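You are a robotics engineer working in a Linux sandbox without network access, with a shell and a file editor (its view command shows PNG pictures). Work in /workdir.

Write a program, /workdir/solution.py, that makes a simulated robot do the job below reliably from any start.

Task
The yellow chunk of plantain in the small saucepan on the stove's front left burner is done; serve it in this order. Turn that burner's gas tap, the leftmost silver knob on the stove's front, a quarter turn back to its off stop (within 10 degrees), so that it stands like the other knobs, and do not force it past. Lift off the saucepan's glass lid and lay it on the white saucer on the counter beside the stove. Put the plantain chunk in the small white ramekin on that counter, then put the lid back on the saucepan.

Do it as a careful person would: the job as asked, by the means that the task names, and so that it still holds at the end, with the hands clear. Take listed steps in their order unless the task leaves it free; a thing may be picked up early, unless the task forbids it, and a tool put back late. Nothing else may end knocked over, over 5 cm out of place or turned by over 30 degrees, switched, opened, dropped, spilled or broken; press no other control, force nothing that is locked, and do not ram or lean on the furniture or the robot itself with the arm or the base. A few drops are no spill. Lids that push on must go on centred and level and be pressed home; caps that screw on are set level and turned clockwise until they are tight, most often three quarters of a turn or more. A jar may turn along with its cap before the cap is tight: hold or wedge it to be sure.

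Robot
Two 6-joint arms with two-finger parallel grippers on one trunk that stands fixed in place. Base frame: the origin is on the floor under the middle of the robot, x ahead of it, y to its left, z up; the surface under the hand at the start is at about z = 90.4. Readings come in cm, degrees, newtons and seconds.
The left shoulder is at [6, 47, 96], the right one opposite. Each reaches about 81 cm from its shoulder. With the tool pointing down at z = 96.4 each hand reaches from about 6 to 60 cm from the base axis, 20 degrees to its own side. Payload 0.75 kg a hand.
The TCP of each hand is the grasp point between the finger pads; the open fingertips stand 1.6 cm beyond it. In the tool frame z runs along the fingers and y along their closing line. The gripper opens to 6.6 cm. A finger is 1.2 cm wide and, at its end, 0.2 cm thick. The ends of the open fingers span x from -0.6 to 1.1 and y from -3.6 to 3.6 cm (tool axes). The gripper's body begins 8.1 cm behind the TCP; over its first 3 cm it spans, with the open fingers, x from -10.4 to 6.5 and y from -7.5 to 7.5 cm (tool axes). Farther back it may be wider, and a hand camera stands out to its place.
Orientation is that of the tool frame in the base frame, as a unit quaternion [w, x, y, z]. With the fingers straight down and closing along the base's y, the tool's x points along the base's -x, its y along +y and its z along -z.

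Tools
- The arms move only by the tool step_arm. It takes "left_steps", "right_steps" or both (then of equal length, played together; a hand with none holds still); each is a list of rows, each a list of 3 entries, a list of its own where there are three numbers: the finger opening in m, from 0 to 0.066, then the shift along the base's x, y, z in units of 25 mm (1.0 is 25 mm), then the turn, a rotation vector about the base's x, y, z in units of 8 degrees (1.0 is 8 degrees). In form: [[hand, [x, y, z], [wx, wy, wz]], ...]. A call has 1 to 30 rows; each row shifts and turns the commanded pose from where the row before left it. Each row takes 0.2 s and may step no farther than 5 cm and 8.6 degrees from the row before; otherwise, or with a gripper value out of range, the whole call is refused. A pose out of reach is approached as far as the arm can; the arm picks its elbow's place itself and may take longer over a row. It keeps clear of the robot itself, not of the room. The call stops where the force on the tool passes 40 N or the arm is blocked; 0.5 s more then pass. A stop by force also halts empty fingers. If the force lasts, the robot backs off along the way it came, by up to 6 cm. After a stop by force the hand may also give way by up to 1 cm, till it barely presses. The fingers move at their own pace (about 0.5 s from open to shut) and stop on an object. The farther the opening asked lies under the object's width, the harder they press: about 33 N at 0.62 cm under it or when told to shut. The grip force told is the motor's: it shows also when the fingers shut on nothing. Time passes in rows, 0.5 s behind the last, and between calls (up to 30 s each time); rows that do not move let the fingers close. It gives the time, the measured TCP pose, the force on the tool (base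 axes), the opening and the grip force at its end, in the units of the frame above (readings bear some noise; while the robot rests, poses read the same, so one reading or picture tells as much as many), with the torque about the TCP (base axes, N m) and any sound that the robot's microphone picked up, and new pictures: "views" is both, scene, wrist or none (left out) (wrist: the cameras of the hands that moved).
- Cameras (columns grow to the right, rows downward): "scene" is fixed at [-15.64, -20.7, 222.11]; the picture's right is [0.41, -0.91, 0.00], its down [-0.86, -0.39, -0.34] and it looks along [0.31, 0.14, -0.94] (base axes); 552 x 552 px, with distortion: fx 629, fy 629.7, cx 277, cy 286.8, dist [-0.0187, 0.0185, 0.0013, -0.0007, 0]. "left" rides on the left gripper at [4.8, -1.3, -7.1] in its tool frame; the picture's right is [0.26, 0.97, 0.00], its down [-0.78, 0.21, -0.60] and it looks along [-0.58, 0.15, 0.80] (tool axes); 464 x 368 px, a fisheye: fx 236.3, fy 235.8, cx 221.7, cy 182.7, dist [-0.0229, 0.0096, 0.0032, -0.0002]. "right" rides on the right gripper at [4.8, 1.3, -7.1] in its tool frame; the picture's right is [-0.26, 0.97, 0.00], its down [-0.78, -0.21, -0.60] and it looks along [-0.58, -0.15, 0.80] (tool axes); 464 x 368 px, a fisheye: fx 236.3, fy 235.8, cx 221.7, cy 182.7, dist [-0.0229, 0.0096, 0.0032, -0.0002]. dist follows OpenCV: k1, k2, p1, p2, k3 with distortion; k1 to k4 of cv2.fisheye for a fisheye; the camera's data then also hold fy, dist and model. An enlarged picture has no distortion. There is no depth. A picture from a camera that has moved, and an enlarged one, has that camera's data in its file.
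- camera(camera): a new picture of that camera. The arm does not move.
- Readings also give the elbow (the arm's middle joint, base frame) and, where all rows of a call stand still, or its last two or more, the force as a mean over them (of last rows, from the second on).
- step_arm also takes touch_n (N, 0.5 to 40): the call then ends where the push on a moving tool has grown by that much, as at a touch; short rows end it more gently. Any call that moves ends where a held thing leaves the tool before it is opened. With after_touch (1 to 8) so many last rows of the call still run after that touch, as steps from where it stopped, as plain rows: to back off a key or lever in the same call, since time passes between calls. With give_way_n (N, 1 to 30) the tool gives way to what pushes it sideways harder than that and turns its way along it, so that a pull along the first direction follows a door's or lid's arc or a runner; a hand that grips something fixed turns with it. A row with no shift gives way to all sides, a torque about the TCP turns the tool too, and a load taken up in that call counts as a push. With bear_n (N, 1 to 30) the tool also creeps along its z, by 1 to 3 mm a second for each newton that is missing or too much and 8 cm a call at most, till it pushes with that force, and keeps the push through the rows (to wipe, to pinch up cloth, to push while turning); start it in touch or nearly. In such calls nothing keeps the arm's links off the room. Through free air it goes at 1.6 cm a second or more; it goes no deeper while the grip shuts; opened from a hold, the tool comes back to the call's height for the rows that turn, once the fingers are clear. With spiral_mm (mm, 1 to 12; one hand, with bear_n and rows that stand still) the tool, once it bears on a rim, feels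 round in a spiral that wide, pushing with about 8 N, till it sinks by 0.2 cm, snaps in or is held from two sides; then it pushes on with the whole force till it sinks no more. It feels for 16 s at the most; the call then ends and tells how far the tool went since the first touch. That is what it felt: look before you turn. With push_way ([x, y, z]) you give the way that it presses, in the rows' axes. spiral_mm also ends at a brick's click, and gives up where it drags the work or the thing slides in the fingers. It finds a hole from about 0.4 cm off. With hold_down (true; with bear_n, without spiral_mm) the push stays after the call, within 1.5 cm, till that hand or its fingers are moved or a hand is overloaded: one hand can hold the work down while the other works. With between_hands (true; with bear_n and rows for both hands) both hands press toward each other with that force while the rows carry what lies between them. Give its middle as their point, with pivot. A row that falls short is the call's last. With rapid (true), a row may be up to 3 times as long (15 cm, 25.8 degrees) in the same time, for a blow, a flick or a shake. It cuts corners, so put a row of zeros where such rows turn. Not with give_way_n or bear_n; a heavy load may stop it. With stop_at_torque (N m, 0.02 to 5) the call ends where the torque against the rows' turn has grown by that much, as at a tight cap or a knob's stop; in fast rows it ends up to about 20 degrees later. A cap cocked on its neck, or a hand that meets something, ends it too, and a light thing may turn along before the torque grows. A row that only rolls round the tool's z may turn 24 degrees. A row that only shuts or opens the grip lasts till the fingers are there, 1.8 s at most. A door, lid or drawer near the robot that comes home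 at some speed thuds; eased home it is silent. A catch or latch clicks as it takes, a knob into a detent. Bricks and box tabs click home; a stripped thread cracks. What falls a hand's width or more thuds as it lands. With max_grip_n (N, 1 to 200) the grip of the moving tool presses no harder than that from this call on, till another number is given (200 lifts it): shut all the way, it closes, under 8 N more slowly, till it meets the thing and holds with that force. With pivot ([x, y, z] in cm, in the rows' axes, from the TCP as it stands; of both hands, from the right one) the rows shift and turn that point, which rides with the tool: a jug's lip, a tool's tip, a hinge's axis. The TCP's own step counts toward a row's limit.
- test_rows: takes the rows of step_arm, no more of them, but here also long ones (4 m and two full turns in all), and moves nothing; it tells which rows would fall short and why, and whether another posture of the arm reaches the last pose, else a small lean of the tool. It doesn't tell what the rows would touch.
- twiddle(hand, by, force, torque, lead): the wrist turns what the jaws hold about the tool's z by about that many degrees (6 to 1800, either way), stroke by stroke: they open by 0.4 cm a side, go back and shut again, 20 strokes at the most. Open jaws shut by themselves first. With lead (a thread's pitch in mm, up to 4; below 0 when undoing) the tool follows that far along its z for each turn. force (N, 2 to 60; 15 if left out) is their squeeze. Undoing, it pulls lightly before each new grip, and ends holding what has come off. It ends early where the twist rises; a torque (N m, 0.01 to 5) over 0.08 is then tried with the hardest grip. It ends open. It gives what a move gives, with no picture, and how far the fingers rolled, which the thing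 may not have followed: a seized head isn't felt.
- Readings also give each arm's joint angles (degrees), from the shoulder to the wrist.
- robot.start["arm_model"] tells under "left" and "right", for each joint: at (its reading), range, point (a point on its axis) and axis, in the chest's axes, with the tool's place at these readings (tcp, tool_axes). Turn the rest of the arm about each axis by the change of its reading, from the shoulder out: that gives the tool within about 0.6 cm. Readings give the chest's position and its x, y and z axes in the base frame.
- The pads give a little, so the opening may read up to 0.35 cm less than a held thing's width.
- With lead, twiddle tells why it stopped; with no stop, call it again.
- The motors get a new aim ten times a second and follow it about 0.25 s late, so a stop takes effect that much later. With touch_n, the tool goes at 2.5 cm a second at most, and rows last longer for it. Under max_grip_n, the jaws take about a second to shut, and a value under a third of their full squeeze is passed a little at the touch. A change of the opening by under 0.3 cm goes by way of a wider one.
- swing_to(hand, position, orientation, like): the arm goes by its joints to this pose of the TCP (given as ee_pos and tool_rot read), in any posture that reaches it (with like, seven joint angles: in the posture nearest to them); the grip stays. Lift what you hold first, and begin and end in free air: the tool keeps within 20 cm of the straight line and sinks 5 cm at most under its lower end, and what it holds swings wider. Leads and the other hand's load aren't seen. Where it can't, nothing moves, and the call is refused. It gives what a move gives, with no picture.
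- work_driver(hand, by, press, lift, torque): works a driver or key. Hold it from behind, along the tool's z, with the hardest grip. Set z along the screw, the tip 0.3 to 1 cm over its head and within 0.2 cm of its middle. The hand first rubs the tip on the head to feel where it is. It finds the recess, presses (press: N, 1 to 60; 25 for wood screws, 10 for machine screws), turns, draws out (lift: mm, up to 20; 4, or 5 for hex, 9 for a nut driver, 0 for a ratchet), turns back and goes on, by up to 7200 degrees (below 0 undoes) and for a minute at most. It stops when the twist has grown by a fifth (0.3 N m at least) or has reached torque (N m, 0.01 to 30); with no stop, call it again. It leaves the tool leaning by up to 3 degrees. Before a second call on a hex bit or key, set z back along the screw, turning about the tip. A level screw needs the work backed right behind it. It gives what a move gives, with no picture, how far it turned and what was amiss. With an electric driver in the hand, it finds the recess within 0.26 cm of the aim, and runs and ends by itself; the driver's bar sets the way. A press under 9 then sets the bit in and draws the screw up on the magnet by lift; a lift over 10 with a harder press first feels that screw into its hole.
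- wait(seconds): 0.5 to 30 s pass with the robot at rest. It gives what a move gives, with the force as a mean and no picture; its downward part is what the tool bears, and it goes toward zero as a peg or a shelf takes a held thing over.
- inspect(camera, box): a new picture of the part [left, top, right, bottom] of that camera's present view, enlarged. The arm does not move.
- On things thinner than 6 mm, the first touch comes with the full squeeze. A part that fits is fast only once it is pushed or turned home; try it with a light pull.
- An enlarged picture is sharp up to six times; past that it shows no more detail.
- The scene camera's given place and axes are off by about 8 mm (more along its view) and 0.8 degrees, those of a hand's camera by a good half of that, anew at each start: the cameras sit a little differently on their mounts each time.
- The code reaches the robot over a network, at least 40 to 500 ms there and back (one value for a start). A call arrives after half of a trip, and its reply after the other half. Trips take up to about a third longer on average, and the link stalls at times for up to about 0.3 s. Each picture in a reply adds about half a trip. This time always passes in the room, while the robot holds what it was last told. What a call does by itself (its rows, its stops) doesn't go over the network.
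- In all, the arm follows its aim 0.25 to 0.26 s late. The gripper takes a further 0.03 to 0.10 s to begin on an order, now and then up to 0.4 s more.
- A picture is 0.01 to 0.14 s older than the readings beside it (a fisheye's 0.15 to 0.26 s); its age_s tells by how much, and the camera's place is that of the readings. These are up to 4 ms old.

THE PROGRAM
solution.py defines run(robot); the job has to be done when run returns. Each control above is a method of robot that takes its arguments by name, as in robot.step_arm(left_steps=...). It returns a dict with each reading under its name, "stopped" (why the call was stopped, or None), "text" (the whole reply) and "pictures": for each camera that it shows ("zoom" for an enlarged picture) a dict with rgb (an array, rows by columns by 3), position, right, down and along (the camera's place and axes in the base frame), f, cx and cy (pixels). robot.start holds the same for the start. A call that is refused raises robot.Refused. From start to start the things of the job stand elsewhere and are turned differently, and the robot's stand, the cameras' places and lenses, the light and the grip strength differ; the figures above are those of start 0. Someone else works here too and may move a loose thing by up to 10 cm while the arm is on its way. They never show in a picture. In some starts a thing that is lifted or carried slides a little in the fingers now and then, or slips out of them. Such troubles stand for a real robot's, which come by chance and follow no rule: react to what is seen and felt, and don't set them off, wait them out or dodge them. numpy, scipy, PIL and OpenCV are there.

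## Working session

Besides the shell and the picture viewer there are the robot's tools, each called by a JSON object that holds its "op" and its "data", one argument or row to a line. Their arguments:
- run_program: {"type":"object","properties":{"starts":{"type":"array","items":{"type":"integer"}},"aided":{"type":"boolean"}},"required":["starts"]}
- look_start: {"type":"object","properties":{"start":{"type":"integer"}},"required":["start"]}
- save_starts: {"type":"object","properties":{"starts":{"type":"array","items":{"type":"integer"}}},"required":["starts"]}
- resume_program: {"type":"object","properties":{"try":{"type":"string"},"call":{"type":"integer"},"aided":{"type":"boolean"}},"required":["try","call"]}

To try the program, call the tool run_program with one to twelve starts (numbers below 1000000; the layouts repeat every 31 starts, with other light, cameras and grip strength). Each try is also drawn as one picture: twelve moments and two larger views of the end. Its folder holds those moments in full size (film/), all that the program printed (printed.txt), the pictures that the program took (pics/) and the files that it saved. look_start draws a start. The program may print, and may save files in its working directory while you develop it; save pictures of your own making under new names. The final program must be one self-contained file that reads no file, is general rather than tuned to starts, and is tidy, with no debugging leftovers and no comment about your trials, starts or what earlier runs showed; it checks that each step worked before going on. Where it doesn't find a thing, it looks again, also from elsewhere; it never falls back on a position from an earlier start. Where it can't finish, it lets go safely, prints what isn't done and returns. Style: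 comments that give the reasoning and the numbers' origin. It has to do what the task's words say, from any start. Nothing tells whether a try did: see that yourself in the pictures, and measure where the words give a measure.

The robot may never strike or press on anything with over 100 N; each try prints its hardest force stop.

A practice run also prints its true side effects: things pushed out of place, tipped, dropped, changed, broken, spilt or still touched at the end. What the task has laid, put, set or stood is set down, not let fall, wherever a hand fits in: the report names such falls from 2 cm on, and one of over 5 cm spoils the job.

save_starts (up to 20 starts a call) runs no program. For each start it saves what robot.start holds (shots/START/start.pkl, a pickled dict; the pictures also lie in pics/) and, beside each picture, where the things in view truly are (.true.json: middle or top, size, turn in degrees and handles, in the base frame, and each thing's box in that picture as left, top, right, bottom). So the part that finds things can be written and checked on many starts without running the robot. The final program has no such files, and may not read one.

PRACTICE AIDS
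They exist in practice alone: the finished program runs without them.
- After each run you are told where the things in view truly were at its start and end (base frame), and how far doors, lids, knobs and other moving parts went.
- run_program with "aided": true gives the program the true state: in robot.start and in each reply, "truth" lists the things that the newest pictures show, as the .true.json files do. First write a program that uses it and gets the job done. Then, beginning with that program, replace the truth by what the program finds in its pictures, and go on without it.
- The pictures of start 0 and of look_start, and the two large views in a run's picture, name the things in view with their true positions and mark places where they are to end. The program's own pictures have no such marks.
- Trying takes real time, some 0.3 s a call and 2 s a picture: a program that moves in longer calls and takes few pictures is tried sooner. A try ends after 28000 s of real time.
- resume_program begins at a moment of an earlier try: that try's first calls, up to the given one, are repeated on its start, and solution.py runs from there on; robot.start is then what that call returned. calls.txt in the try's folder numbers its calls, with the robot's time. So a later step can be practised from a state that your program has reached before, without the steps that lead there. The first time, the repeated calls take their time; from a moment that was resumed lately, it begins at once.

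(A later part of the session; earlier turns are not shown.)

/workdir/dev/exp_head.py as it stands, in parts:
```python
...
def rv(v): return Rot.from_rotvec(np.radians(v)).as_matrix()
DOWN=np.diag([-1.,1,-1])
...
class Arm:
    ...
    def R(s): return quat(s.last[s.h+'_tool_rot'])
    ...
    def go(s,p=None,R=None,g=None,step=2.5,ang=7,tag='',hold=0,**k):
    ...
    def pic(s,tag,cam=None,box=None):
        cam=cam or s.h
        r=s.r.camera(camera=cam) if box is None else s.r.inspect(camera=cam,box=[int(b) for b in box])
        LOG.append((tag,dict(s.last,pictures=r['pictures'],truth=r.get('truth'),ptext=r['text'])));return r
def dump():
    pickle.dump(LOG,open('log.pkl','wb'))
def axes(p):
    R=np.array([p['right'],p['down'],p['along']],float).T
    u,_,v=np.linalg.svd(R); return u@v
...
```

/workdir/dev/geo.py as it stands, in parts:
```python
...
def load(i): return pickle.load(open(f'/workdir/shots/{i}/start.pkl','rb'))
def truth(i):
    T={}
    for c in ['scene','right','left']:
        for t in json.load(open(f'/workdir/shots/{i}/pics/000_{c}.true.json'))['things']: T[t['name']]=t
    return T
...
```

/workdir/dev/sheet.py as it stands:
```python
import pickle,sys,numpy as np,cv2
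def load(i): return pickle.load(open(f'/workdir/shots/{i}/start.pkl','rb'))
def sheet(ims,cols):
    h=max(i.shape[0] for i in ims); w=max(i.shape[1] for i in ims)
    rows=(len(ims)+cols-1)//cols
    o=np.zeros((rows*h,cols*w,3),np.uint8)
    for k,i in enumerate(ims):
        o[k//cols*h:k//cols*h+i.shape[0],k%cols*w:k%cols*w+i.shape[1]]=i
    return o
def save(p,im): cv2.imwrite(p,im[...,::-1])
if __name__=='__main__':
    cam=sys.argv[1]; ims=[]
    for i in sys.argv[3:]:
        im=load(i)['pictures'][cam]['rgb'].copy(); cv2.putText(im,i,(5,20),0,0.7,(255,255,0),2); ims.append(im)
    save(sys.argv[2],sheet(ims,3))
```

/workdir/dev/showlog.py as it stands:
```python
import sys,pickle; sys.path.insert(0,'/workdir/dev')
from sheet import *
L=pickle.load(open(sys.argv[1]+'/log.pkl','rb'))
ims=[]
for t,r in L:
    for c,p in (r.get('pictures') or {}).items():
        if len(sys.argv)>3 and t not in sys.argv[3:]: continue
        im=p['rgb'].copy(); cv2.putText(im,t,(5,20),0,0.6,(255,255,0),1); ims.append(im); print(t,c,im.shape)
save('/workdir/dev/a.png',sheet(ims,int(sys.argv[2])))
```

```bash
cd /workdir; python3 dev/showlog.py runs/005_start9 4 >/dev/null; python3 - <<'E'
import pickle
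for s in [4,9]:
    L=pickle.load(open(f'runs/005_start{s}/log.pkl','rb'))
    print(s,[r['right_elbow'] for t,r in L if t[0]=='k' and t[-1]!='z'])
E
```

```text
4 [[7.97, -42.85, 126.16], [9.36, -40.43, 125.8], [11.1, -37.3, 124.82]]
9 [[6.27, -45.29, 126.46], [6.57, -42.48, 125.94], [7.68, -39.09, 125.51]]
```

View /workdir/dev/a.png

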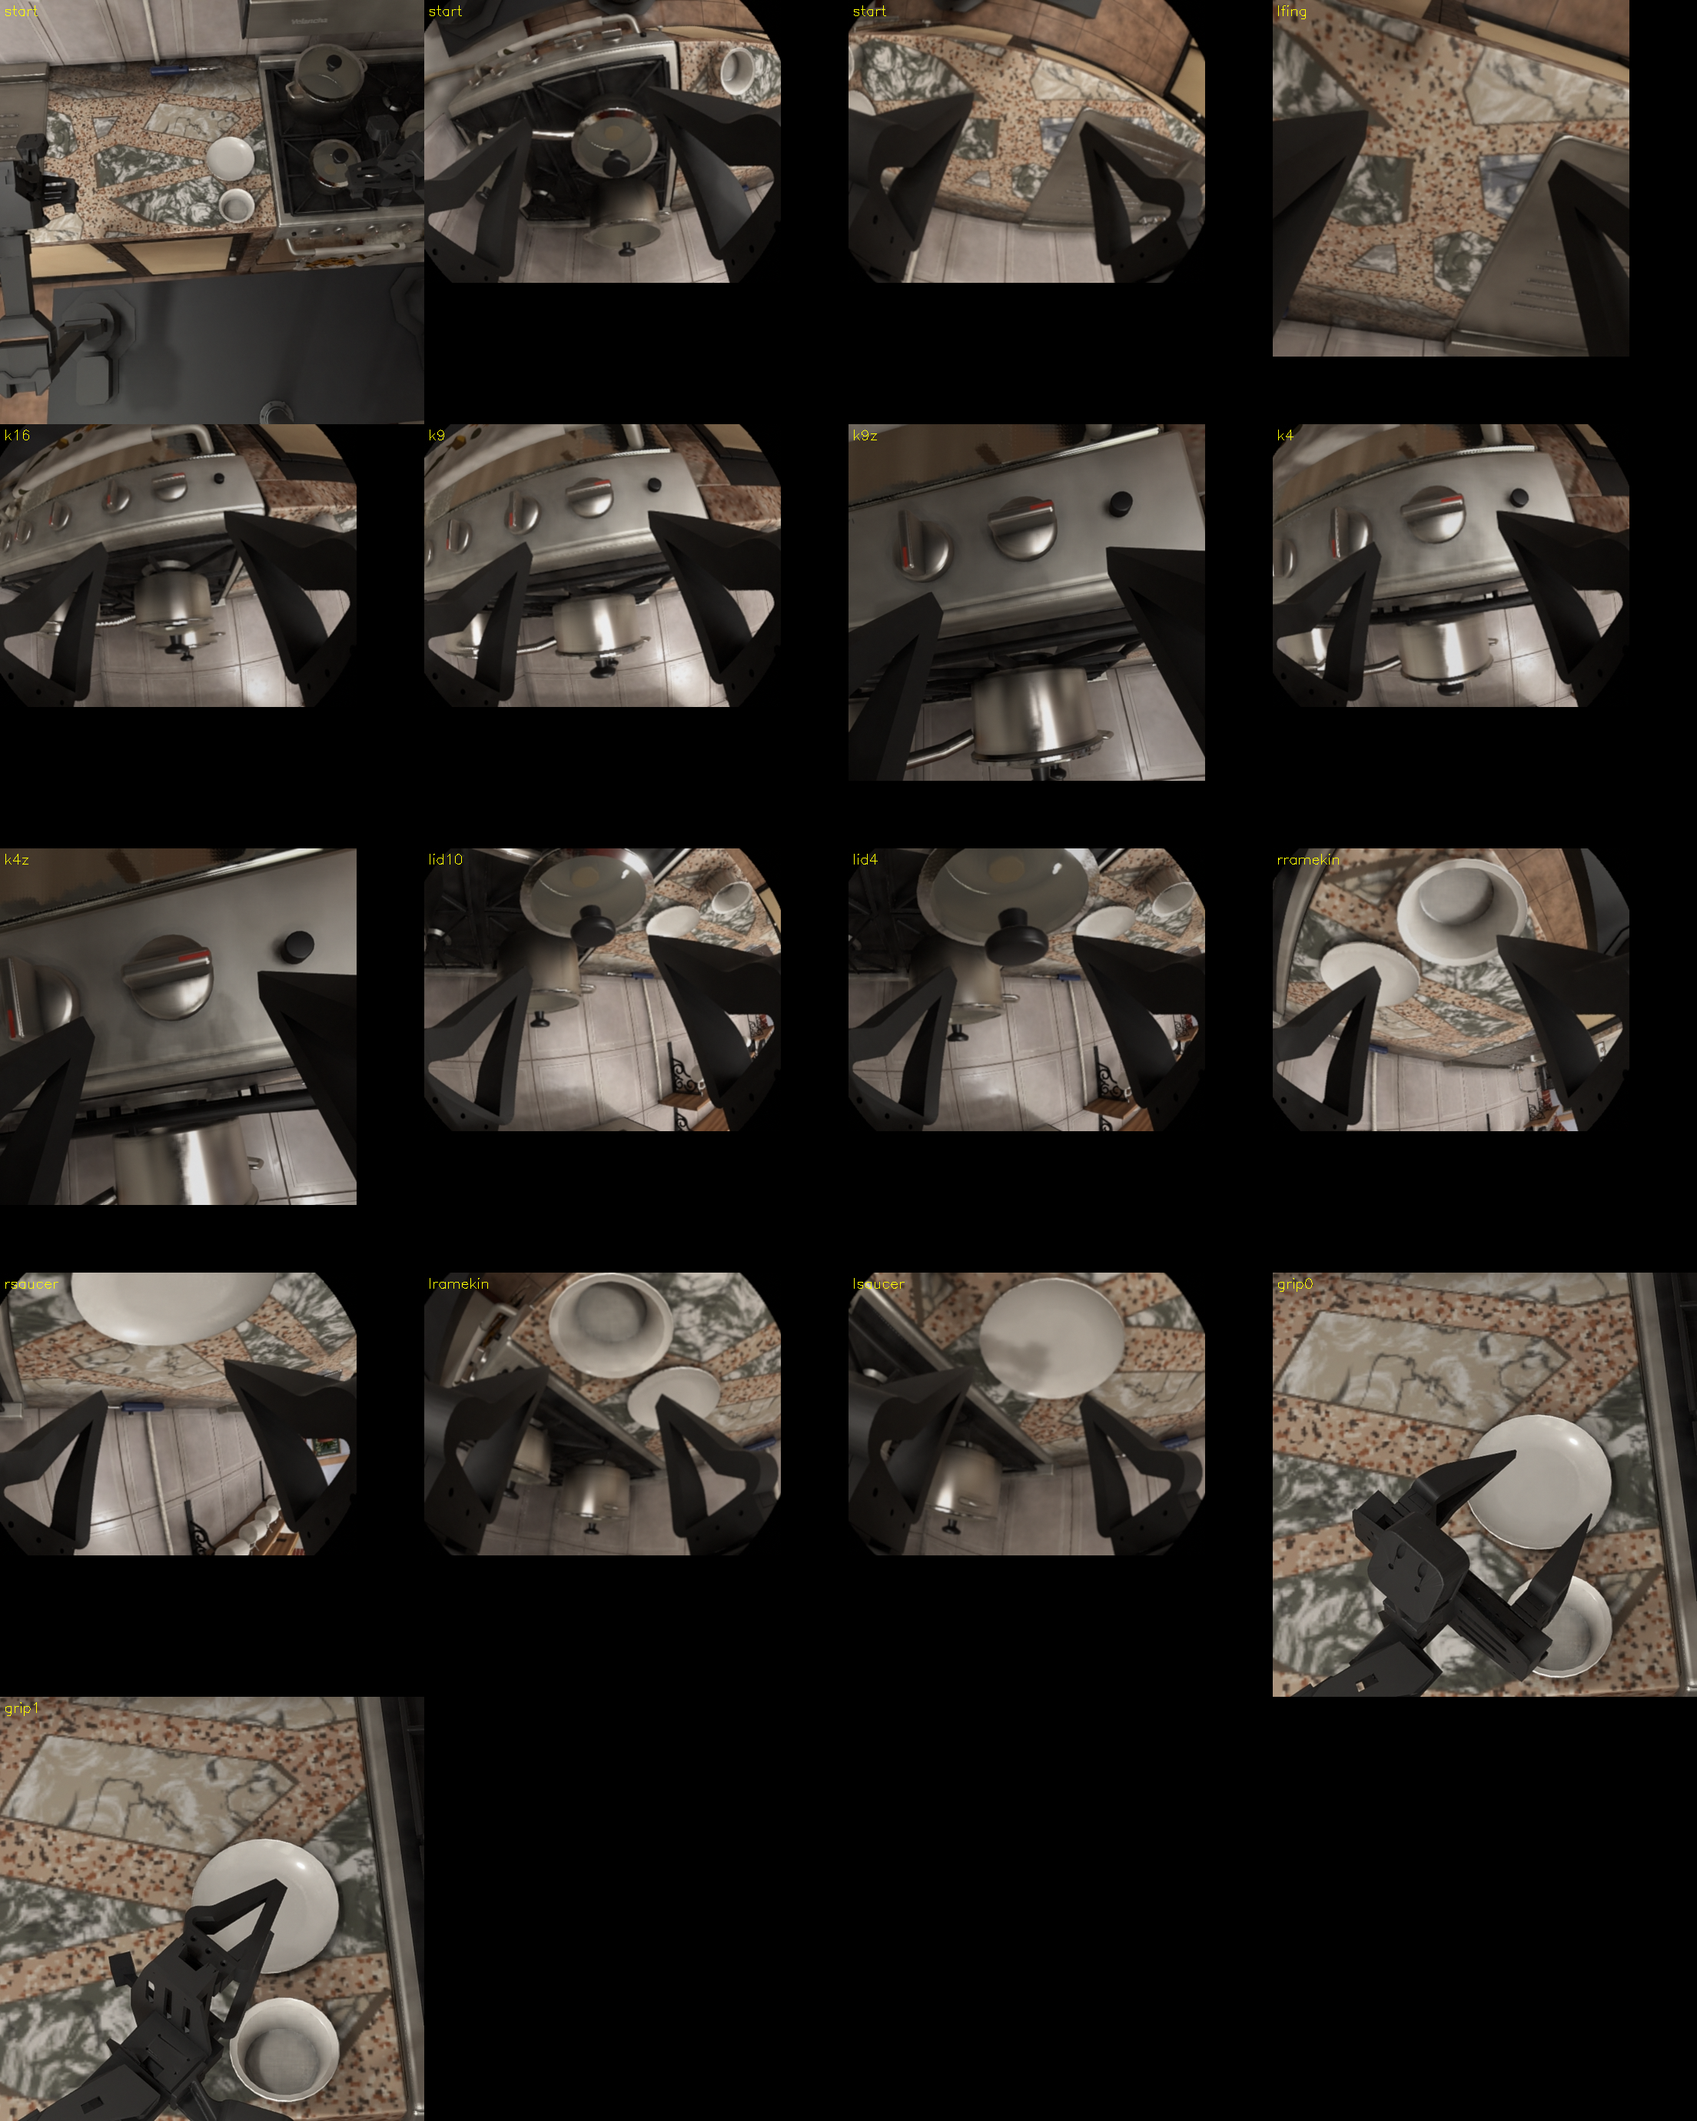

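```bash
cd /workdir
cat > dev/core.py <<'E'
import numpy as np
import cv2
from scipy.ndimage import map_coordinates
from scipy.optimize import least_squares
from scipy.spatial.transform import Rotation

X_AXIS, Y_AXIS, UP = np.eye(3)


def rot(vector):
    """Rotation matrix of a rotation vector in degrees."""
    return Rotation.from_rotvec(np.asarray(vector, float), degrees=True).as_matrix()


def rotvec(matrix):
    return Rotation.from_matrix(matrix).as_rotvec(degrees=True)


def from_quat(q):
    return Rotation.from_quat([q[1], q[2], q[3], q[0]]).as_matrix()


def norm(v):
    return float(np.linalg.norm(v))


def unit(v):
    return v / (np.linalg.norm(v, axis=-1, keepdims=True) + 1e-12)


class View:
    def __init__(self, pic):
        self.rgb = pic["rgb"]
        self.size = np.array(self.rgb.shape[1::-1])
        self.focal = np.array([pic["f"], pic.get("fy", pic["f"])])
        self.centre = np.array([pic["cx"], pic["cy"]])
        self.fisheye = pic.get("model") == "fisheye"
        self.dist = np.asarray(pic.get("dist", np.zeros(5)), float)
        self.pos = np.array(pic["position"], float)
        u, _, v = np.linalg.svd(np.array([pic["right"], pic["down"], pic["along"]], float).T)
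        self.axes = u @ v
        self.smooth = cv2.GaussianBlur(self.rgb.astype(np.float32), (0, 0), 0.8)
        self.grey = self.smooth.mean(2)
        self.log = np.log(self.grey + 12)

    def project(self, points):
        c = (np.asarray(points, float) - self.pos) @ self.axes
        k = self.dist
        side = np.hypot(c[..., 0], c[..., 1]) + 1e-9
        if self.fisheye:
            t = np.arctan2(side, c[..., 2])
            radius = t * np.polyval([k[3], k[2], k[1], k[0], 1], t * t)
        else:
            t = side / np.maximum(c[..., 2], 1e-3)
            radius = t * np.polyval([k[1], k[0], 1], t * t)
        return self.centre + self.focal * c[..., :2] * (radius / side)[..., None]

    def ray(self, pixels):
        xy = (np.asarray(pixels, float) - self.centre) / self.focal
        radius = np.linalg.norm(xy, axis=-1) + 1e-9
        k = self.dist
        poly = [k[3], k[2], k[1], k[0], 1] if self.fisheye else [k[1], k[0], 1]
        t = radius
        for _ in range(6):
            t = radius / np.polyval(poly, t * t)
        angle = t if self.fisheye else np.arctan(t)
        c = np.concatenate([xy * (np.sin(angle) / radius)[..., None], np.cos(angle)[..., None]], -1)
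        return c @ self.axes.T

    def inside(self, pixels, margin=2):
        return np.all((pixels >= margin) & (pixels < self.size - 1 - margin), axis=-1)

def sample(image, pixels):
    return map_coordinates(image, [pixels[..., 1], pixels[..., 0]], order=1, mode="nearest")
E
cat > dev/finger1.py <<'E'
import sys,pickle; sys.path.insert(0,'/workdir/dev')
from core import *
from sheet import sheet,save
np.set_printoptions(precision=3,suppress=True,linewidth=150)
def toolview(r,c,h):
    v=View(r['pictures'][c]);R=from_quat(r[h+'_tool_rot']);v.pos=R.T@(v.pos-r[h+'_ee_pos']);v.axes=R.T@v.axes;return v
def model(m,w):
    a,g,t,b,c,d,e=m;P=[];T=[]
    for s in (-1,1):
        y=w/2+g
        for p0,dr,L,n,sg in [((a,y+t,1.6),(b,c,-1),(0.2,2.6),14,1),((a,y,1.6),(-1,0,0),(0.15,2*a-.15),8,-1),((-a,y,1.6),(-d,e,-1),(0.2,4.5),14,-1)]:
            p0=np.array(p0)*[1,s,1];dr=np.array(dr)*[1,s,1]
            P.append(p0+np.linspace(*L,n)[:,None]*dr);T.append(np.tile(dr*sg*s,(n,1)))
    return np.concatenate(P),np.concatenate(T)
def normals(v,P,T):
    uv=v.project(P);t=unit(v.project(P+0.01*T)-uv);return uv,np.stack([t[...,1],-t[...,0]],-1)
m0=np.array([.53,0,.2,.18,.5,.375,.105])
def coarse(v,w):
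    P,T=model(m0,w);g=np.arange(-1.6,1.61,.1);D=np.stack(np.meshgrid(g,g,g[::2],indexing='ij'),-1).reshape(-1,3)
    D=D@v.axes.T
    _,n=normals(v,P,T);uv=v.project(P[None]-D[:,None]);k=v.focal[0]/236*2
    s=np.clip(sample(v.log,uv+k*n)-sample(v.log,uv-k*n),-.3,.6).mean(1)
    return D[s.argmax()],s.max()
def search(v,uv,n,r):
    s=np.arange(-r,r+.01,.25);pr=sample(v.grey,uv[:,None]+s[None,:,None]*n[:,None]);d=np.gradient(pr,axis=1);k=d[:,2:-2].argmax(1)+2
    i=np.arange(len(k));w=np.stack([np.maximum(d[i,np.clip(k+j,0,len(s)-1)],0) for j in range(-4,5)],1)
    off=s[k]+.25*(w@np.arange(-4,5))/(w.sum(1)+1e-6)
    return uv+off[:,None]*n,(d[i,k]>1.0)&v.inside(uv,r)
data=[]
for k,(run,tags,h) in enumerate([('004_start12',['g0.066z','g0.04z','g0.02z','g0.066'],'right')]+[(f'005_start{s}',['k9z','k4z','k9','k4'],'right') for s in (4,9,26)]+[('003_start0',['al40','al45'],'right')]+[(f'005_start{s}',['lfing','lramekin'],'left') for s in (4,9,26)]):
    L=dict(pickle.load(open(f'runs/{run}/log.pkl','rb')))
    for t in tags:
        r=L[t];c='zoom' if 'zoom' in r['pictures'] else h
        v=toolview(r,c,h);w=r[h+'_grip_width'];D,s=coarse(v,w);print(run,t,v.pos,D,round(s,2));data.append([k,v,w,D])
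N=data[-1][0]+1
x=np.concatenate([m0]+[np.r_[[d for d in data if d[0]==k][0][3],0,0,0] for k in range(N)])
def place(x,k,v,w):
    P,T=model(x[:7],w);q=x[7+6*k:13+6*k];R=rot(q[3:]);return (P-v.pos-q[:3])@R+v.pos,T@R
for r in (6,4,3,2):
    obs=[]
    for k,v,w,_ in data:
        uv,n=normals(v,*place(x,k,v,w));e,ok=search(v,uv,n,r);obs.append((e,n,ok))
    def res(x): return np.concatenate([((v.project(place(x,k,v,w)[0])-e)*n).sum(1)[ok] for (k,v,w,_),(e,n,ok) in zip(data,obs)]+[x[7:].reshape(-1,6)[:,3:].ravel()*1.0])
    s=least_squares(res,x,loss='soft_l1',f_scale=.5);x=s.x
print(x[:7]);print(x[7:].reshape(-1,6));print(np.median(np.abs(s.fun)))
for (k,v,w,_),(e,n,ok) in zip(data,obs): 
    rr=((v.project(place(x,k,v,w)[0])-e)*n).sum(1);print(k,w,ok.sum(),np.array([np.median(rr[a:b]) for a,b in [(0,14),(14,22),(22,36),(36,50),(50,58),(58,72)]]).round(1))
E
python3 dev/finger1.py
```

```text
004_start12 g0.066z [ 4.801  1.154 -7.138] [0.156 0.351 0.18 ] 0.55
004_start12 g0.04z [ 4.806  1.15  -7.112] [0.156 0.351 0.179] 0.55
004_start12 g0.02z [ 4.761  1.153 -7.122] [0.029 0.214 0.56 ] 0.55
004_start12 g0.066 [ 4.801  1.164 -7.138] [0.156 0.351 0.18 ] 0.55
005_start4 k9z [ 4.818  1.406 -7.074] [ 0.254 -0.966 -0.502] 0.5
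005_start4 k4z [ 4.797  1.386 -7.102] [ 0.369 -0.935 -0.663] 0.54
005_start4 k9 [ 4.807  1.417 -7.09 ] [ 0.254 -0.966 -0.502] 0.5
005_start4 k4 [ 4.79   1.386 -7.109] [ 0.255 -0.966 -0.502] 0.54
005_start9 k9z [ 4.702  1.332 -7.062] [-0.797  0.202  0.463] 0.51
005_start9 k4z [ 4.69   1.307 -7.029] [-0.796  0.203  0.463] 0.53
005_start9 k9 [ 4.696  1.343 -7.07 ] [-0.797  0.202  0.463] 0.51
005_start9 k4 [ 4.683  1.317 -7.036] [-0.719  0.224  0.523] 0.54
005_start26 k9z [ 4.87   1.176 -7.182] [-0.848  0.087  0.403] 0.48
005_start26 k4z [ 4.889  1.166 -7.176] [-0.848  0.086  0.404] 0.51
005_start26 k9 [ 4.864  1.176 -7.19 ] [-0.848  0.087  0.403] 0.49
005_start26 k4 [ 4.875  1.176 -7.177] [-0.848  0.086  0.403] 0.51
003_start0 al40 [ 4.812  1.158 -6.96 ] [-0.256  0.035  0.321] 0.5
003_start0 al45 [ 4.77   1.17  -6.994] [-0.154 -0.04   0.38 ] 0.53
005_start4 lfing [ 4.845 -1.336 -7.044] [-0.658  0.483  0.184] 0.54
005_start4 lramekin [ 4.816 -1.362 -7.065] [-0.541  0.454  0.023] 0.49
005_start9 lfing [ 4.877 -1.285 -7.053] [-0.411 -0.615 -0.179] 0.54
005_start9 lramekin [ 4.874 -1.338 -7.115] [-0.386 -0.518 -0.179] 0.4
005_start26 lfing [ 4.737 -1.27  -7.092] [-1.132 -0.22   1.22 ] 0.5
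005_start26 lramekin [ 4.792 -1.201 -7.04 ] [-1.158 -0.31   1.222] 0.49
[ 0.493 -0.018  0.188  0.209  0.415  0.345  0.093]
[[ 0.093  0.259  0.104 -0.368  0.314 -0.038]
 [ 0.287 -0.979 -0.685 -0.161 -0.049 -0.112]
 [-0.772  0.175  0.382 -0.165  0.077  0.019]
 [-0.786  0.044  0.323 -0.411 -0.385  0.134]
 [-0.236  0.069  0.209  0.311  0.349  0.358]
 [-0.576  0.473  0.068  0.151 -0.338 -0.27 ]
 [-0.432 -0.657 -0.266 -0.177  0.16  -0.362]
 [-1.234 -0.263  1.022 -0.105  0.965 -0.07 ]]
0.28680042811450546
0 6.58 66 [ 0.3  0.5  0.3 -0.1 -0.1 -0.2]
0 4.02 66 [-0.  -0.8 -0.3 -0.5 -0.3 -0.2]
0 2.0 65 [ 1.  -0.1 -0.2  0.3  0.4  0.7]
0 6.58 67 [-0.2  0.2  0.6 -0.2 -0.1 -0. ]
1 6.6 64 [-0.2 -0.5  0.7 -0.8  0.1  0.5]
1 6.6 68 [ 0.4  0.2  0.1  0.4 -0.2 -0.4]
1 6.6 64 [-0.1 -0.3  0.5 -0.2  0.3  0.3]
1 6.6 68 [ 0.   0.5  0.5  0.5 -0.2 -0.3]
2 6.6 63 [0.  0.1 0.1 0.  0.3 0.3]
2 6.6 67 [ 0.  -0.2 -0.1 -0.  -0.4 -0.5]
2 6.6 65 [-0.   0.1  0.4  0.   0.3  0.4]
2 6.6 67 [-0.  -0.1  0.1  0.1 -0.2 -0. ]
3 6.58 63 [ 0.7 -0.2 -0.6  0.3  0.3  0.2]
3 6.58 65 [-0.5  0.   0.3 -0.5 -0.3 -0.2]
3 6.58 63 [0.2 0.  0.  0.3 0.  0.1]
3 6.58 65 [-0.2  0.   0.3 -0.  -0.2 -0. ]
4 6.61 66 [-1.   0.3  0.7 -0.8 -0.6 -0.2]
4 6.61 69 [ 1.  -0.3 -0.6  0.7  0.6  0.3]
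5 6.58 62 [-0.4 -0.2 -0.2 -0.2  0.2  0.3]
5 6.58 66 [ 0.3  1.   0.5  0.6 -0.6 -0.6]
6 6.6 69 [ 0.1 -0.1 -0.2 -0.3  0.2  0.3]
6 6.6 62 [-0.2  1.6  1.3  0.6 -0.6 -0.7]
7 6.62 55 [ 0.9  0.8  0.   0.3  0.  -1.5]
7 6.62 65 [-1.3 -1.7 -1.6 -1.7  1.1  1.6]
```

```bash
cd /workdir; cat >> dev/core.py <<'E'

def finger_outline(width):
    points, tangents = [], []
    for side in (-1, 1):
        y = width / 2
        for start, way, span, count, sense in (
                ((0.8, y + 0.17, 1.6), (0.21, 0.415, -1), (0.2, 2.6), 14, 1),
                ((0.8, y - 0.02, 1.6), (-1, 0, 0), (0.15, 0.85), 8, -1),
                ((-0.2, y - 0.02, 1.6), (-0.345, 0.093, -1), (0.2, 4.5), 14, -1)):
            start, way = np.array([start, way]) * [1, side, 1]
            points.append(start + np.linspace(*span, count)[:, None] * way)
            tangents.append(np.tile(way * sense * side, (count, 1)))
    return np.concatenate(points), np.concatenate(tangents)

def outline_pixels(view, points, tangents):
    pixels = view.project(points)
    t = unit(view.project(points + 0.01 * tangents) - pixels)
    return pixels, np.stack([t[..., 1], -t[..., 0]], -1)

def nearest_edges(view, pixels, normals, reach, image=None, signed=True, least=4.0):
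    steps = np.arange(-reach, reach + 0.01, 0.25)
    image = view.grey if image is None else image
    slope = np.gradient(sample(image, pixels[:, None] + steps[:, None] * normals[:, None]), 0.25, axis=1)
    slope = np.maximum(slope, 0) if signed else np.abs(slope)
    best = slope.argmax(1)
    rows = np.arange(len(best))
    near = np.arange(-4, 5)
    weight = slope[rows[:, None], np.clip(best[:, None] + near, 0, len(steps) - 1)]
    offset = steps[best] + 0.25 * (weight @ near) / (weight.sum(1) + 1e-6)
    good = (slope[rows, best] > least) & view.inside(pixels, reach) & (best > 0) & (best < len(steps) - 1)
    return pixels + offset[:, None] * normals, good

def fit_mount(view, width):
    points, tangents = finger_outline(width)
    grid = np.arange(-2, 2.01, 0.12)
    shifts = np.stack(np.meshgrid(grid, grid, grid[::2]), -1).reshape(-1, 3) @ view.axes.T
    _, normals = outline_pixels(view, points, tangents)
    pixels = view.project(points - shifts[:, None])
    step = normals * view.focal[0] / 118
    score = np.clip(sample(view.log, pixels + step) - sample(view.log, pixels - step), -0.3, 0.6).mean(1)
    shift = shifts[score.argmax()]
    for reach in (5, 3, 2):
        pixels, normals = outline_pixels(view, points - shift, tangents)
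        edges, good = nearest_edges(view, pixels, normals, reach)
        fit = least_squares(lambda s: ((view.project(points - s) - edges) * normals).sum(1)[good], shift, loss="soft_l1", f_scale=0.5)
        shift = fit.x
    return shift, np.sum(np.abs(fit.fun) < 1) / len(points)
E
cat > dev/knob1.py <<'E'
import sys,pickle; sys.path.insert(0,'/workdir/dev')
from core import *
from geo import truth
from sheet import sheet,save
np.set_printoptions(precision=2,suppress=True,linewidth=150)
def toolview(r,c,h):
    v=View(r['pictures'][c]);R=from_quat(r[h+'_tool_rot']);v.pos=R.T@(v.pos-r[h+'_ee_pos']);v.axes=R.T@v.axes;return v
PAN=np.array([[-.985,0,.174],[0,1,0],[.174,0,.985]]).T  # out,left,up
def reds(v):
    s=v.smooth;red=(s[...,0]-np.maximum(s[...,1],s[...,2]))/(s.sum(2)/3+10)
    m=((red>0.55)&(np.abs(s[...,1]-s[...,2])<0.3*(s[...,0]-s[...,1]))).astype(np.uint8)
    n,lab,st,c=cv2.connectedComponentsWithStats(m);return [(c[i],st[i,4]) for i in range(1,n) if st[i,4]>3],red
def darks(v):
    bg=cv2.morphologyEx(v.grey,cv2.MORPH_CLOSE,np.ones((int(v.focal[0]/6),)*2))
    m=(v.grey<0.5*bg).astype(np.uint8);n,lab,st,c=cv2.connectedComponentsWithStats(m)
    return [(c[i],st[i,4]) for i in range(1,n) if st[i,4]>30 and st[i,4]>0.6*st[i,2]*st[i,3]]
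obs=[];ims=[]
for s,run,tags,cal in [(12,'004_start12',['g0.066','g0.066z'],'g0.066z'),(0,'003_start0',['al30','al30z','al40','al40z','al45'],'al40')]+[(s,f'005_start{s}',['k16','k9','k9z','k4','k4z'],'k9z') for s in (4,9,26)]:
    L=dict(pickle.load(open(f'runs/{run}/log.pkl','rb')));cam=lambda r:'zoom' if 'zoom' in r['pictures'] else 'right'
    v0=toolview(L[cal],cam(L[cal]),'right');sh,q=fit_mount(v0,L[cal]['right_grip_width']);print(s,sh,q)
    piv=np.array(truth(s)['front left burner knob']['pivot'])
    for t in tags:
        r=L[t];v=toolview(r,cam(r),'right');v.pos=v0.pos+sh;v.axes=v0.axes
        obs.append(dict(s=s,t=t,v=v,p=np.array(r['right_ee_pos'])-piv,R=from_quat(r['right_tool_rot']),red=reds(v)[0],dark=darks(v),r=r))
def pts(m):
    h,rc,hs=m
    return np.array([[h,rc,0]]+[[h,-y,rc] for y in (7.5,17.6,27.4,35.2)]+[[hs,6.4,-.17]])@PAN.T
def totool(o,q,P): return (P-o['p']-q[:3])@(rot(q[3:])@o['R'])
m=np.array([2.3,1.3,.55])
for o in obs:
    uv=o['v'].project(totool(o,np.zeros(6),pts(m)));o['m']=[]
    C=np.array([c for c,_ in o['red']]);D=np.array([c for c,_ in o['dark']]+[[-999,0]])
    d=C[np.linalg.norm(C-uv[0],axis=1).argmin()]-uv[0]
    for i in range(6):
        S=C if i<5 else D;e=np.linalg.norm(S-uv[i]-d,axis=1)
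        if e.min()<o['v'].focal[0]*.07 and o['v'].inside(S[e.argmin()],15):o['m'].append((i,S[e.argmin()]))
def res(x):
    out=[];P=pts([x[0],x[1],.55])
    for k,o in enumerate(obs):
        q=x[2+6*k:8+6*k];uv=o['v'].project(totool(o,q,P))
        out+=[(uv[i]-c)*236/o['v'].focal[0]/.3 for i,c in o['m']]+[q[:3]/1.0,q[3:]/4]
    return np.concatenate(out)
f=least_squares(res,np.r_[m[:2],np.zeros(6*len(obs))],loss='soft_l1');print(f.x[:2],np.median(np.abs(f.fun)))
for k,o in enumerate(obs):
    o['q']=q=f.x[2+6*k:8+6*k];uv=o['v'].project(totool(o,q,pts([*f.x[:2],.55])))
    print(o['s'],o['t'],[i for i,_ in o['m']],q,np.array([norm(uv[i]-c) for i,c in o['m']]).round(1))
pickle.dump((obs,f.x[:2]),open('dev/knobobs.pkl','wb'))
E
python3 dev/knob1.py
```

```text
12 [0.41 0.31 0.19] 0.875
0 [0.08 0.   0.23] 0.9027777777777778
4 [ 0.57 -0.96 -0.69] 0.8888888888888888
9 [-0.47  0.19  0.43] 0.875
26 [-0.52  0.07  0.33] 0.6388888888888888
[2.7  1.31] 0.07008027693368618
12 g0.066 [0, 1, 5] [-0.27 -0.74 -0.22 -0.52  1.55 -0.45] [0. 0. 0.]
12 g0.066z [0, 1, 5] [-0.36 -0.81 -0.28 -0.4   1.05 -0.17] [0. 0. 0.]
0 al30 [0, 1, 5] [ 0.07 -0.09  0.04 -2.5   0.18 -0.71] [0. 0. 0.]
0 al30z [0, 1] [ 0.09 -0.4  -0.16 -2.01  0.04 -0.28] [0. 0.]
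0 al40 [0, 1, 5] [ 0.37 -0.56  0.08 -1.42  0.12 -0.45] [0. 0. 0.]
0 al40z [0] [ 0.07 -0.68  0.05 -1.3  -0.23 -0.95] [0.]
0 al45 [0, 1, 5] [ 0.38 -0.53  0.12 -1.1  -1.47 -0.18] [0. 0. 0.]
4 k16 [0] [-0.25  5.23 -0.41 17.04  2.06  1.73] [0.]
4 k9 [0, 1, 5] [-0.44  0.05  0.06  2.97  1.45 -1.42] [0. 0. 0.]
4 k9z [0, 1, 5] [-0.58 -0.06 -0.03  3.06  0.78 -0.89] [0. 0. 0.]
4 k4 [0, 1, 5] [-0.89  0.13 -0.28  0.2  -5.78 -0.47] [0.1 0.  0. ]
4 k4z [0, 1, 5] [-0.93  0.04 -0.33  0.41 -6.13 -0.1 ] [0.1 0.  0.1]
9 k16 [0, 1, 5] [ 0.41  0.02  0.46 -1.5  -0.66  2.62] [0. 0. 0.]
9 k9 [0, 1, 2, 5] [ 0.27  0.18  0.45 -1.71 -0.87  2.57] [0.1 0.1 0.  0. ]
9 k9z [0, 1, 5] [ 0.17 -0.06  0.4  -1.02 -1.33  3.46] [0. 0. 0.]
9 k4 [0, 1, 5] [ 0.07  0.21  0.41 -1.51 -1.98  3.62] [0. 0. 0.]
9 k4z [0, 5] [ 0.01  0.18  0.58 -0.92  0.45  2.41] [0. 0.]
26 k16 [0, 1, 5] [ 0.24  0.17  0.31 -2.44 -1.69  3.31] [0. 0. 0.]
26 k9 [0, 1, 5] [ 0.02  0.24  0.23 -2.32 -1.73  3.98] [0. 0. 0.]
26 k9z [0, 1, 5] [-0.05  0.1   0.17 -1.92 -2.04  4.43] [0.1 0.  0. ]
26 k4 [0, 1] [ 0.12  0.56  0.03 -3.29  0.08  2.6 ] [0. 0.]
26 k4z [0, 1] [ 0.11  0.54  0.   -3.22  0.1   2.58] [0. 0.]
```

```bash
cd /workdir; cat dev/exp_head.py > solution.py; cat >> solution.py <<'E'
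Arm.show=lambda s,t:None
def run(robot):
    a=Arm(robot)
    T={t['name']:t for t in robot.start['truth']}
    K=np.array(T['front left burner knob']['handles'][0]);c=robot.start['pictures']['scene']
    a.go([25,-47,120],DOWN,tag='m')
    u,v=project(c,K+[0,-1,0]);a.pic('knob','scene',box=[u-46,v-46,u+46,v+46])
    u,v=project(c,T['saucepan lid']['centre']);a.pic('lid','scene',box=[u-60,v-60,u+60,v+60])
    u,v=project(c,T['ramekin']['centre']);a.pic('ram','scene',box=[u-46,v-46,u+46,v+46])
    L=np.array(T['saucepan lid']['handles'][0]);R=rv([0,-50,0])@DOWN
    a.go(L+[-14,0,3],R);a.go(L+[-12,0,-3],R,hold=2)
    r=a.pic('side');u,v=project(r['pictures']['right'],L-[0,0,3]);a.pic('sidez',box=[u-100,max(v-100,0),u+100,max(v-100,0)+200])
    dump()
E
```

```text
(no output)
```

{"op": "run_program", "data": {
  "starts": [21],
  "aided": true
}}

```text
start 21: the program ran to its end; ended at 8 s after 8 calls; force stops 0; side effects: none; picture: runs/006_start21/film.png
truly, at the start (base frame, cm): front left burner knob middle [28.1, -32.4, 85.4], turned to 90.0 degrees (shut 0.0, open 160.0); saucepan lid middle [43.5, -35.8, 103.0], turned -90.0 degrees; saucer middle [54.9, -9.1, 90.9], turned 100.0 degrees; fried plantain chunk middle [43.5, -35.8, 95.3], turned -90.0 degrees; ramekin middle [34.7, -12.3, 92.5], turned -97.0 degrees; saucepan middle [41.1, -41.7, 97.5], turned -112.0 degrees; spark button middle [28.5, -26.0, 85.1], slid to -0.0 (shut 0.0, open 0.4); back left burner knob middle [28.1, -39.9, 85.4], turned to 0.0 degrees (shut 0.0, open 160.0); oven knob middle [28.1, -50.0, 85.4], turned to 0.0 degrees (shut 0.0, open 210.0); stew pot lid middle [47.5, -64.0, 104.3], turned -90.0 degrees; back right burner knob middle [28.1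, -59.8, 85.4], turned to 0.0 degrees (shut 0.0, open 160.0); tall pot lid middle [68.5, -36.8, 108.0], turned -90.0 degrees; stew pot middle [47.5, -64.0, 97.7], turned -30.0 degrees
truly, at the end (base frame, cm): front left burner knob middle [28.1, -32.4, 85.4], turned to 90.0 degrees (shut 0.0, open 160.0); saucepan lid middle [43.5, -35.8, 103.0], turned -90.0 degrees; saucer middle [54.9, -9.1, 90.9], turned 100.0 degrees; fried plantain chunk middle [43.5, -35.8, 95.3], turned -90.0 degrees; ramekin middle [34.7, -12.3, 92.5], turned -97.0 degrees; saucepan middle [41.1, -41.7, 97.5], turned -112.0 degrees; back left burner knob middle [28.1, -39.9, 85.4], turned to 0.0 degrees (shut 0.0, open 160.0); spark button middle [28.5, -26.0, 85.1], slid to -0.0 (shut 0.0, open 0.4); oven knob middle [28.1, -50.0, 85.4], turned to 0.0 degrees (shut 0.0, open 210.0); back right burner knob middle [28.1, -59.8, 85.4], turned to 0.0 degrees (shut 0.0, open 160.0); stew pot lid middle [47.5, -64.0, 104.3], turned -90.0 degrees; stew pot middle [47.5, -64.0, 97.7], turned -30.0 degrees; front right burner knob middle [28.1, -67.6, 85.4], turned to 0.0 degrees (shut 0.0, open 160.0); tall pot lid middle [68.5, -36.8, 108.0], turned -90.0 degrees; tall pot middle [68.5, -36.8, 99.6], turned -70.0 degrees; sunflower tea towel middle [23.9, -47.2, 64.9], its own corners [[23.0, -32.5, 49.8], [22.5, -60.0, 48.6], [25.1, -61.4, 54.4], [24.6, -33.9, 53.1]], 6% lying open
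truly, parts that move: front left burner knob turns from 0 (shut) to 160 (open) degrees: 90 at the start, 90 to 90 on the way, 90 at the end; spark button slides from 0 (shut) to 4 (open) mm: -0 at the start, -0 to -0 on the way, -0 at the end; back left burner knob turns from 0 (shut) to 160 (open) degrees: 0 at the start, 0 to 0 on the way, 0 at the end; oven knob turns from 0 (shut) to 210 (open) degrees: 0 at the start, 0 to 0 on the way, 0 at the end; back right burner knob turns from 0 (shut) to 160 (open) degrees: 0 at the start, 0 to 0 on the way, 0 at the end; front right burner knob turns from 0 (shut) to 160 (open) degrees: 0 at the start, 0 to 0 on the way, 0 at the end
```

```bash
cd /workdir; python3 - <<'E'
import sys,pickle; sys.path.insert(0,'/workdir/dev')
from core import *
from sheet import sheet,save
L=dict(pickle.load(open('runs/006_start21/log.pkl','rb')))
def rect(v,o,e1,e2,r1,r2,s):
    a=np.arange(*r1,1/s);b=np.arange(*r2,1/s);A,B=np.meshgrid(a,b);uv=v.project(o+A[...,None]*e1+B[...,None]*e2).astype(np.float32)
    im=cv2.remap(v.rgb,uv[...,0],uv[...,1],cv2.INTER_CUBIC);im=(255*(im/255.)**.7).astype(np.uint8)
    for x in range(int(r1[0]),int(r1[1])+1):
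        for y in range(int(r2[0]),int(r2[1])+1): cv2.circle(im,(int((x-r1[0])*s),int((y-r2[0])*s)),2 if x*y==0 else 1,(0,255,0),-1)
    return im
v=View(L['knob']['pictures']['zoom']);o=np.array([29,-32.4,85.2]);d=unit(o-v.pos);print(d,d@[-.985,0,.174])
a=rect(v,o,np.array([0,-1.,0]),np.array([-.985,0,.174]),(-8,8),(-4,5),45)
w=View(L['sidez']['pictures']['zoom']);o=np.array([43.5,-35.8,105.8]);print(w.pos-o)
b=rect(w,o,np.array([0,-1.,0]),np.array([0,0,-1.]),(-8,8),(-3,10),45)
save('dev/a.png',sheet([a,b,L['lid']['pictures']['zoom']['rgb'],L['ram']['pictures']['zoom']['rgb']],2))
E
```

```text
[-0.03792452 -0.31836854 -0.94720811] -0.12745855754842872
[-20.99   0.89  -2.47]
```

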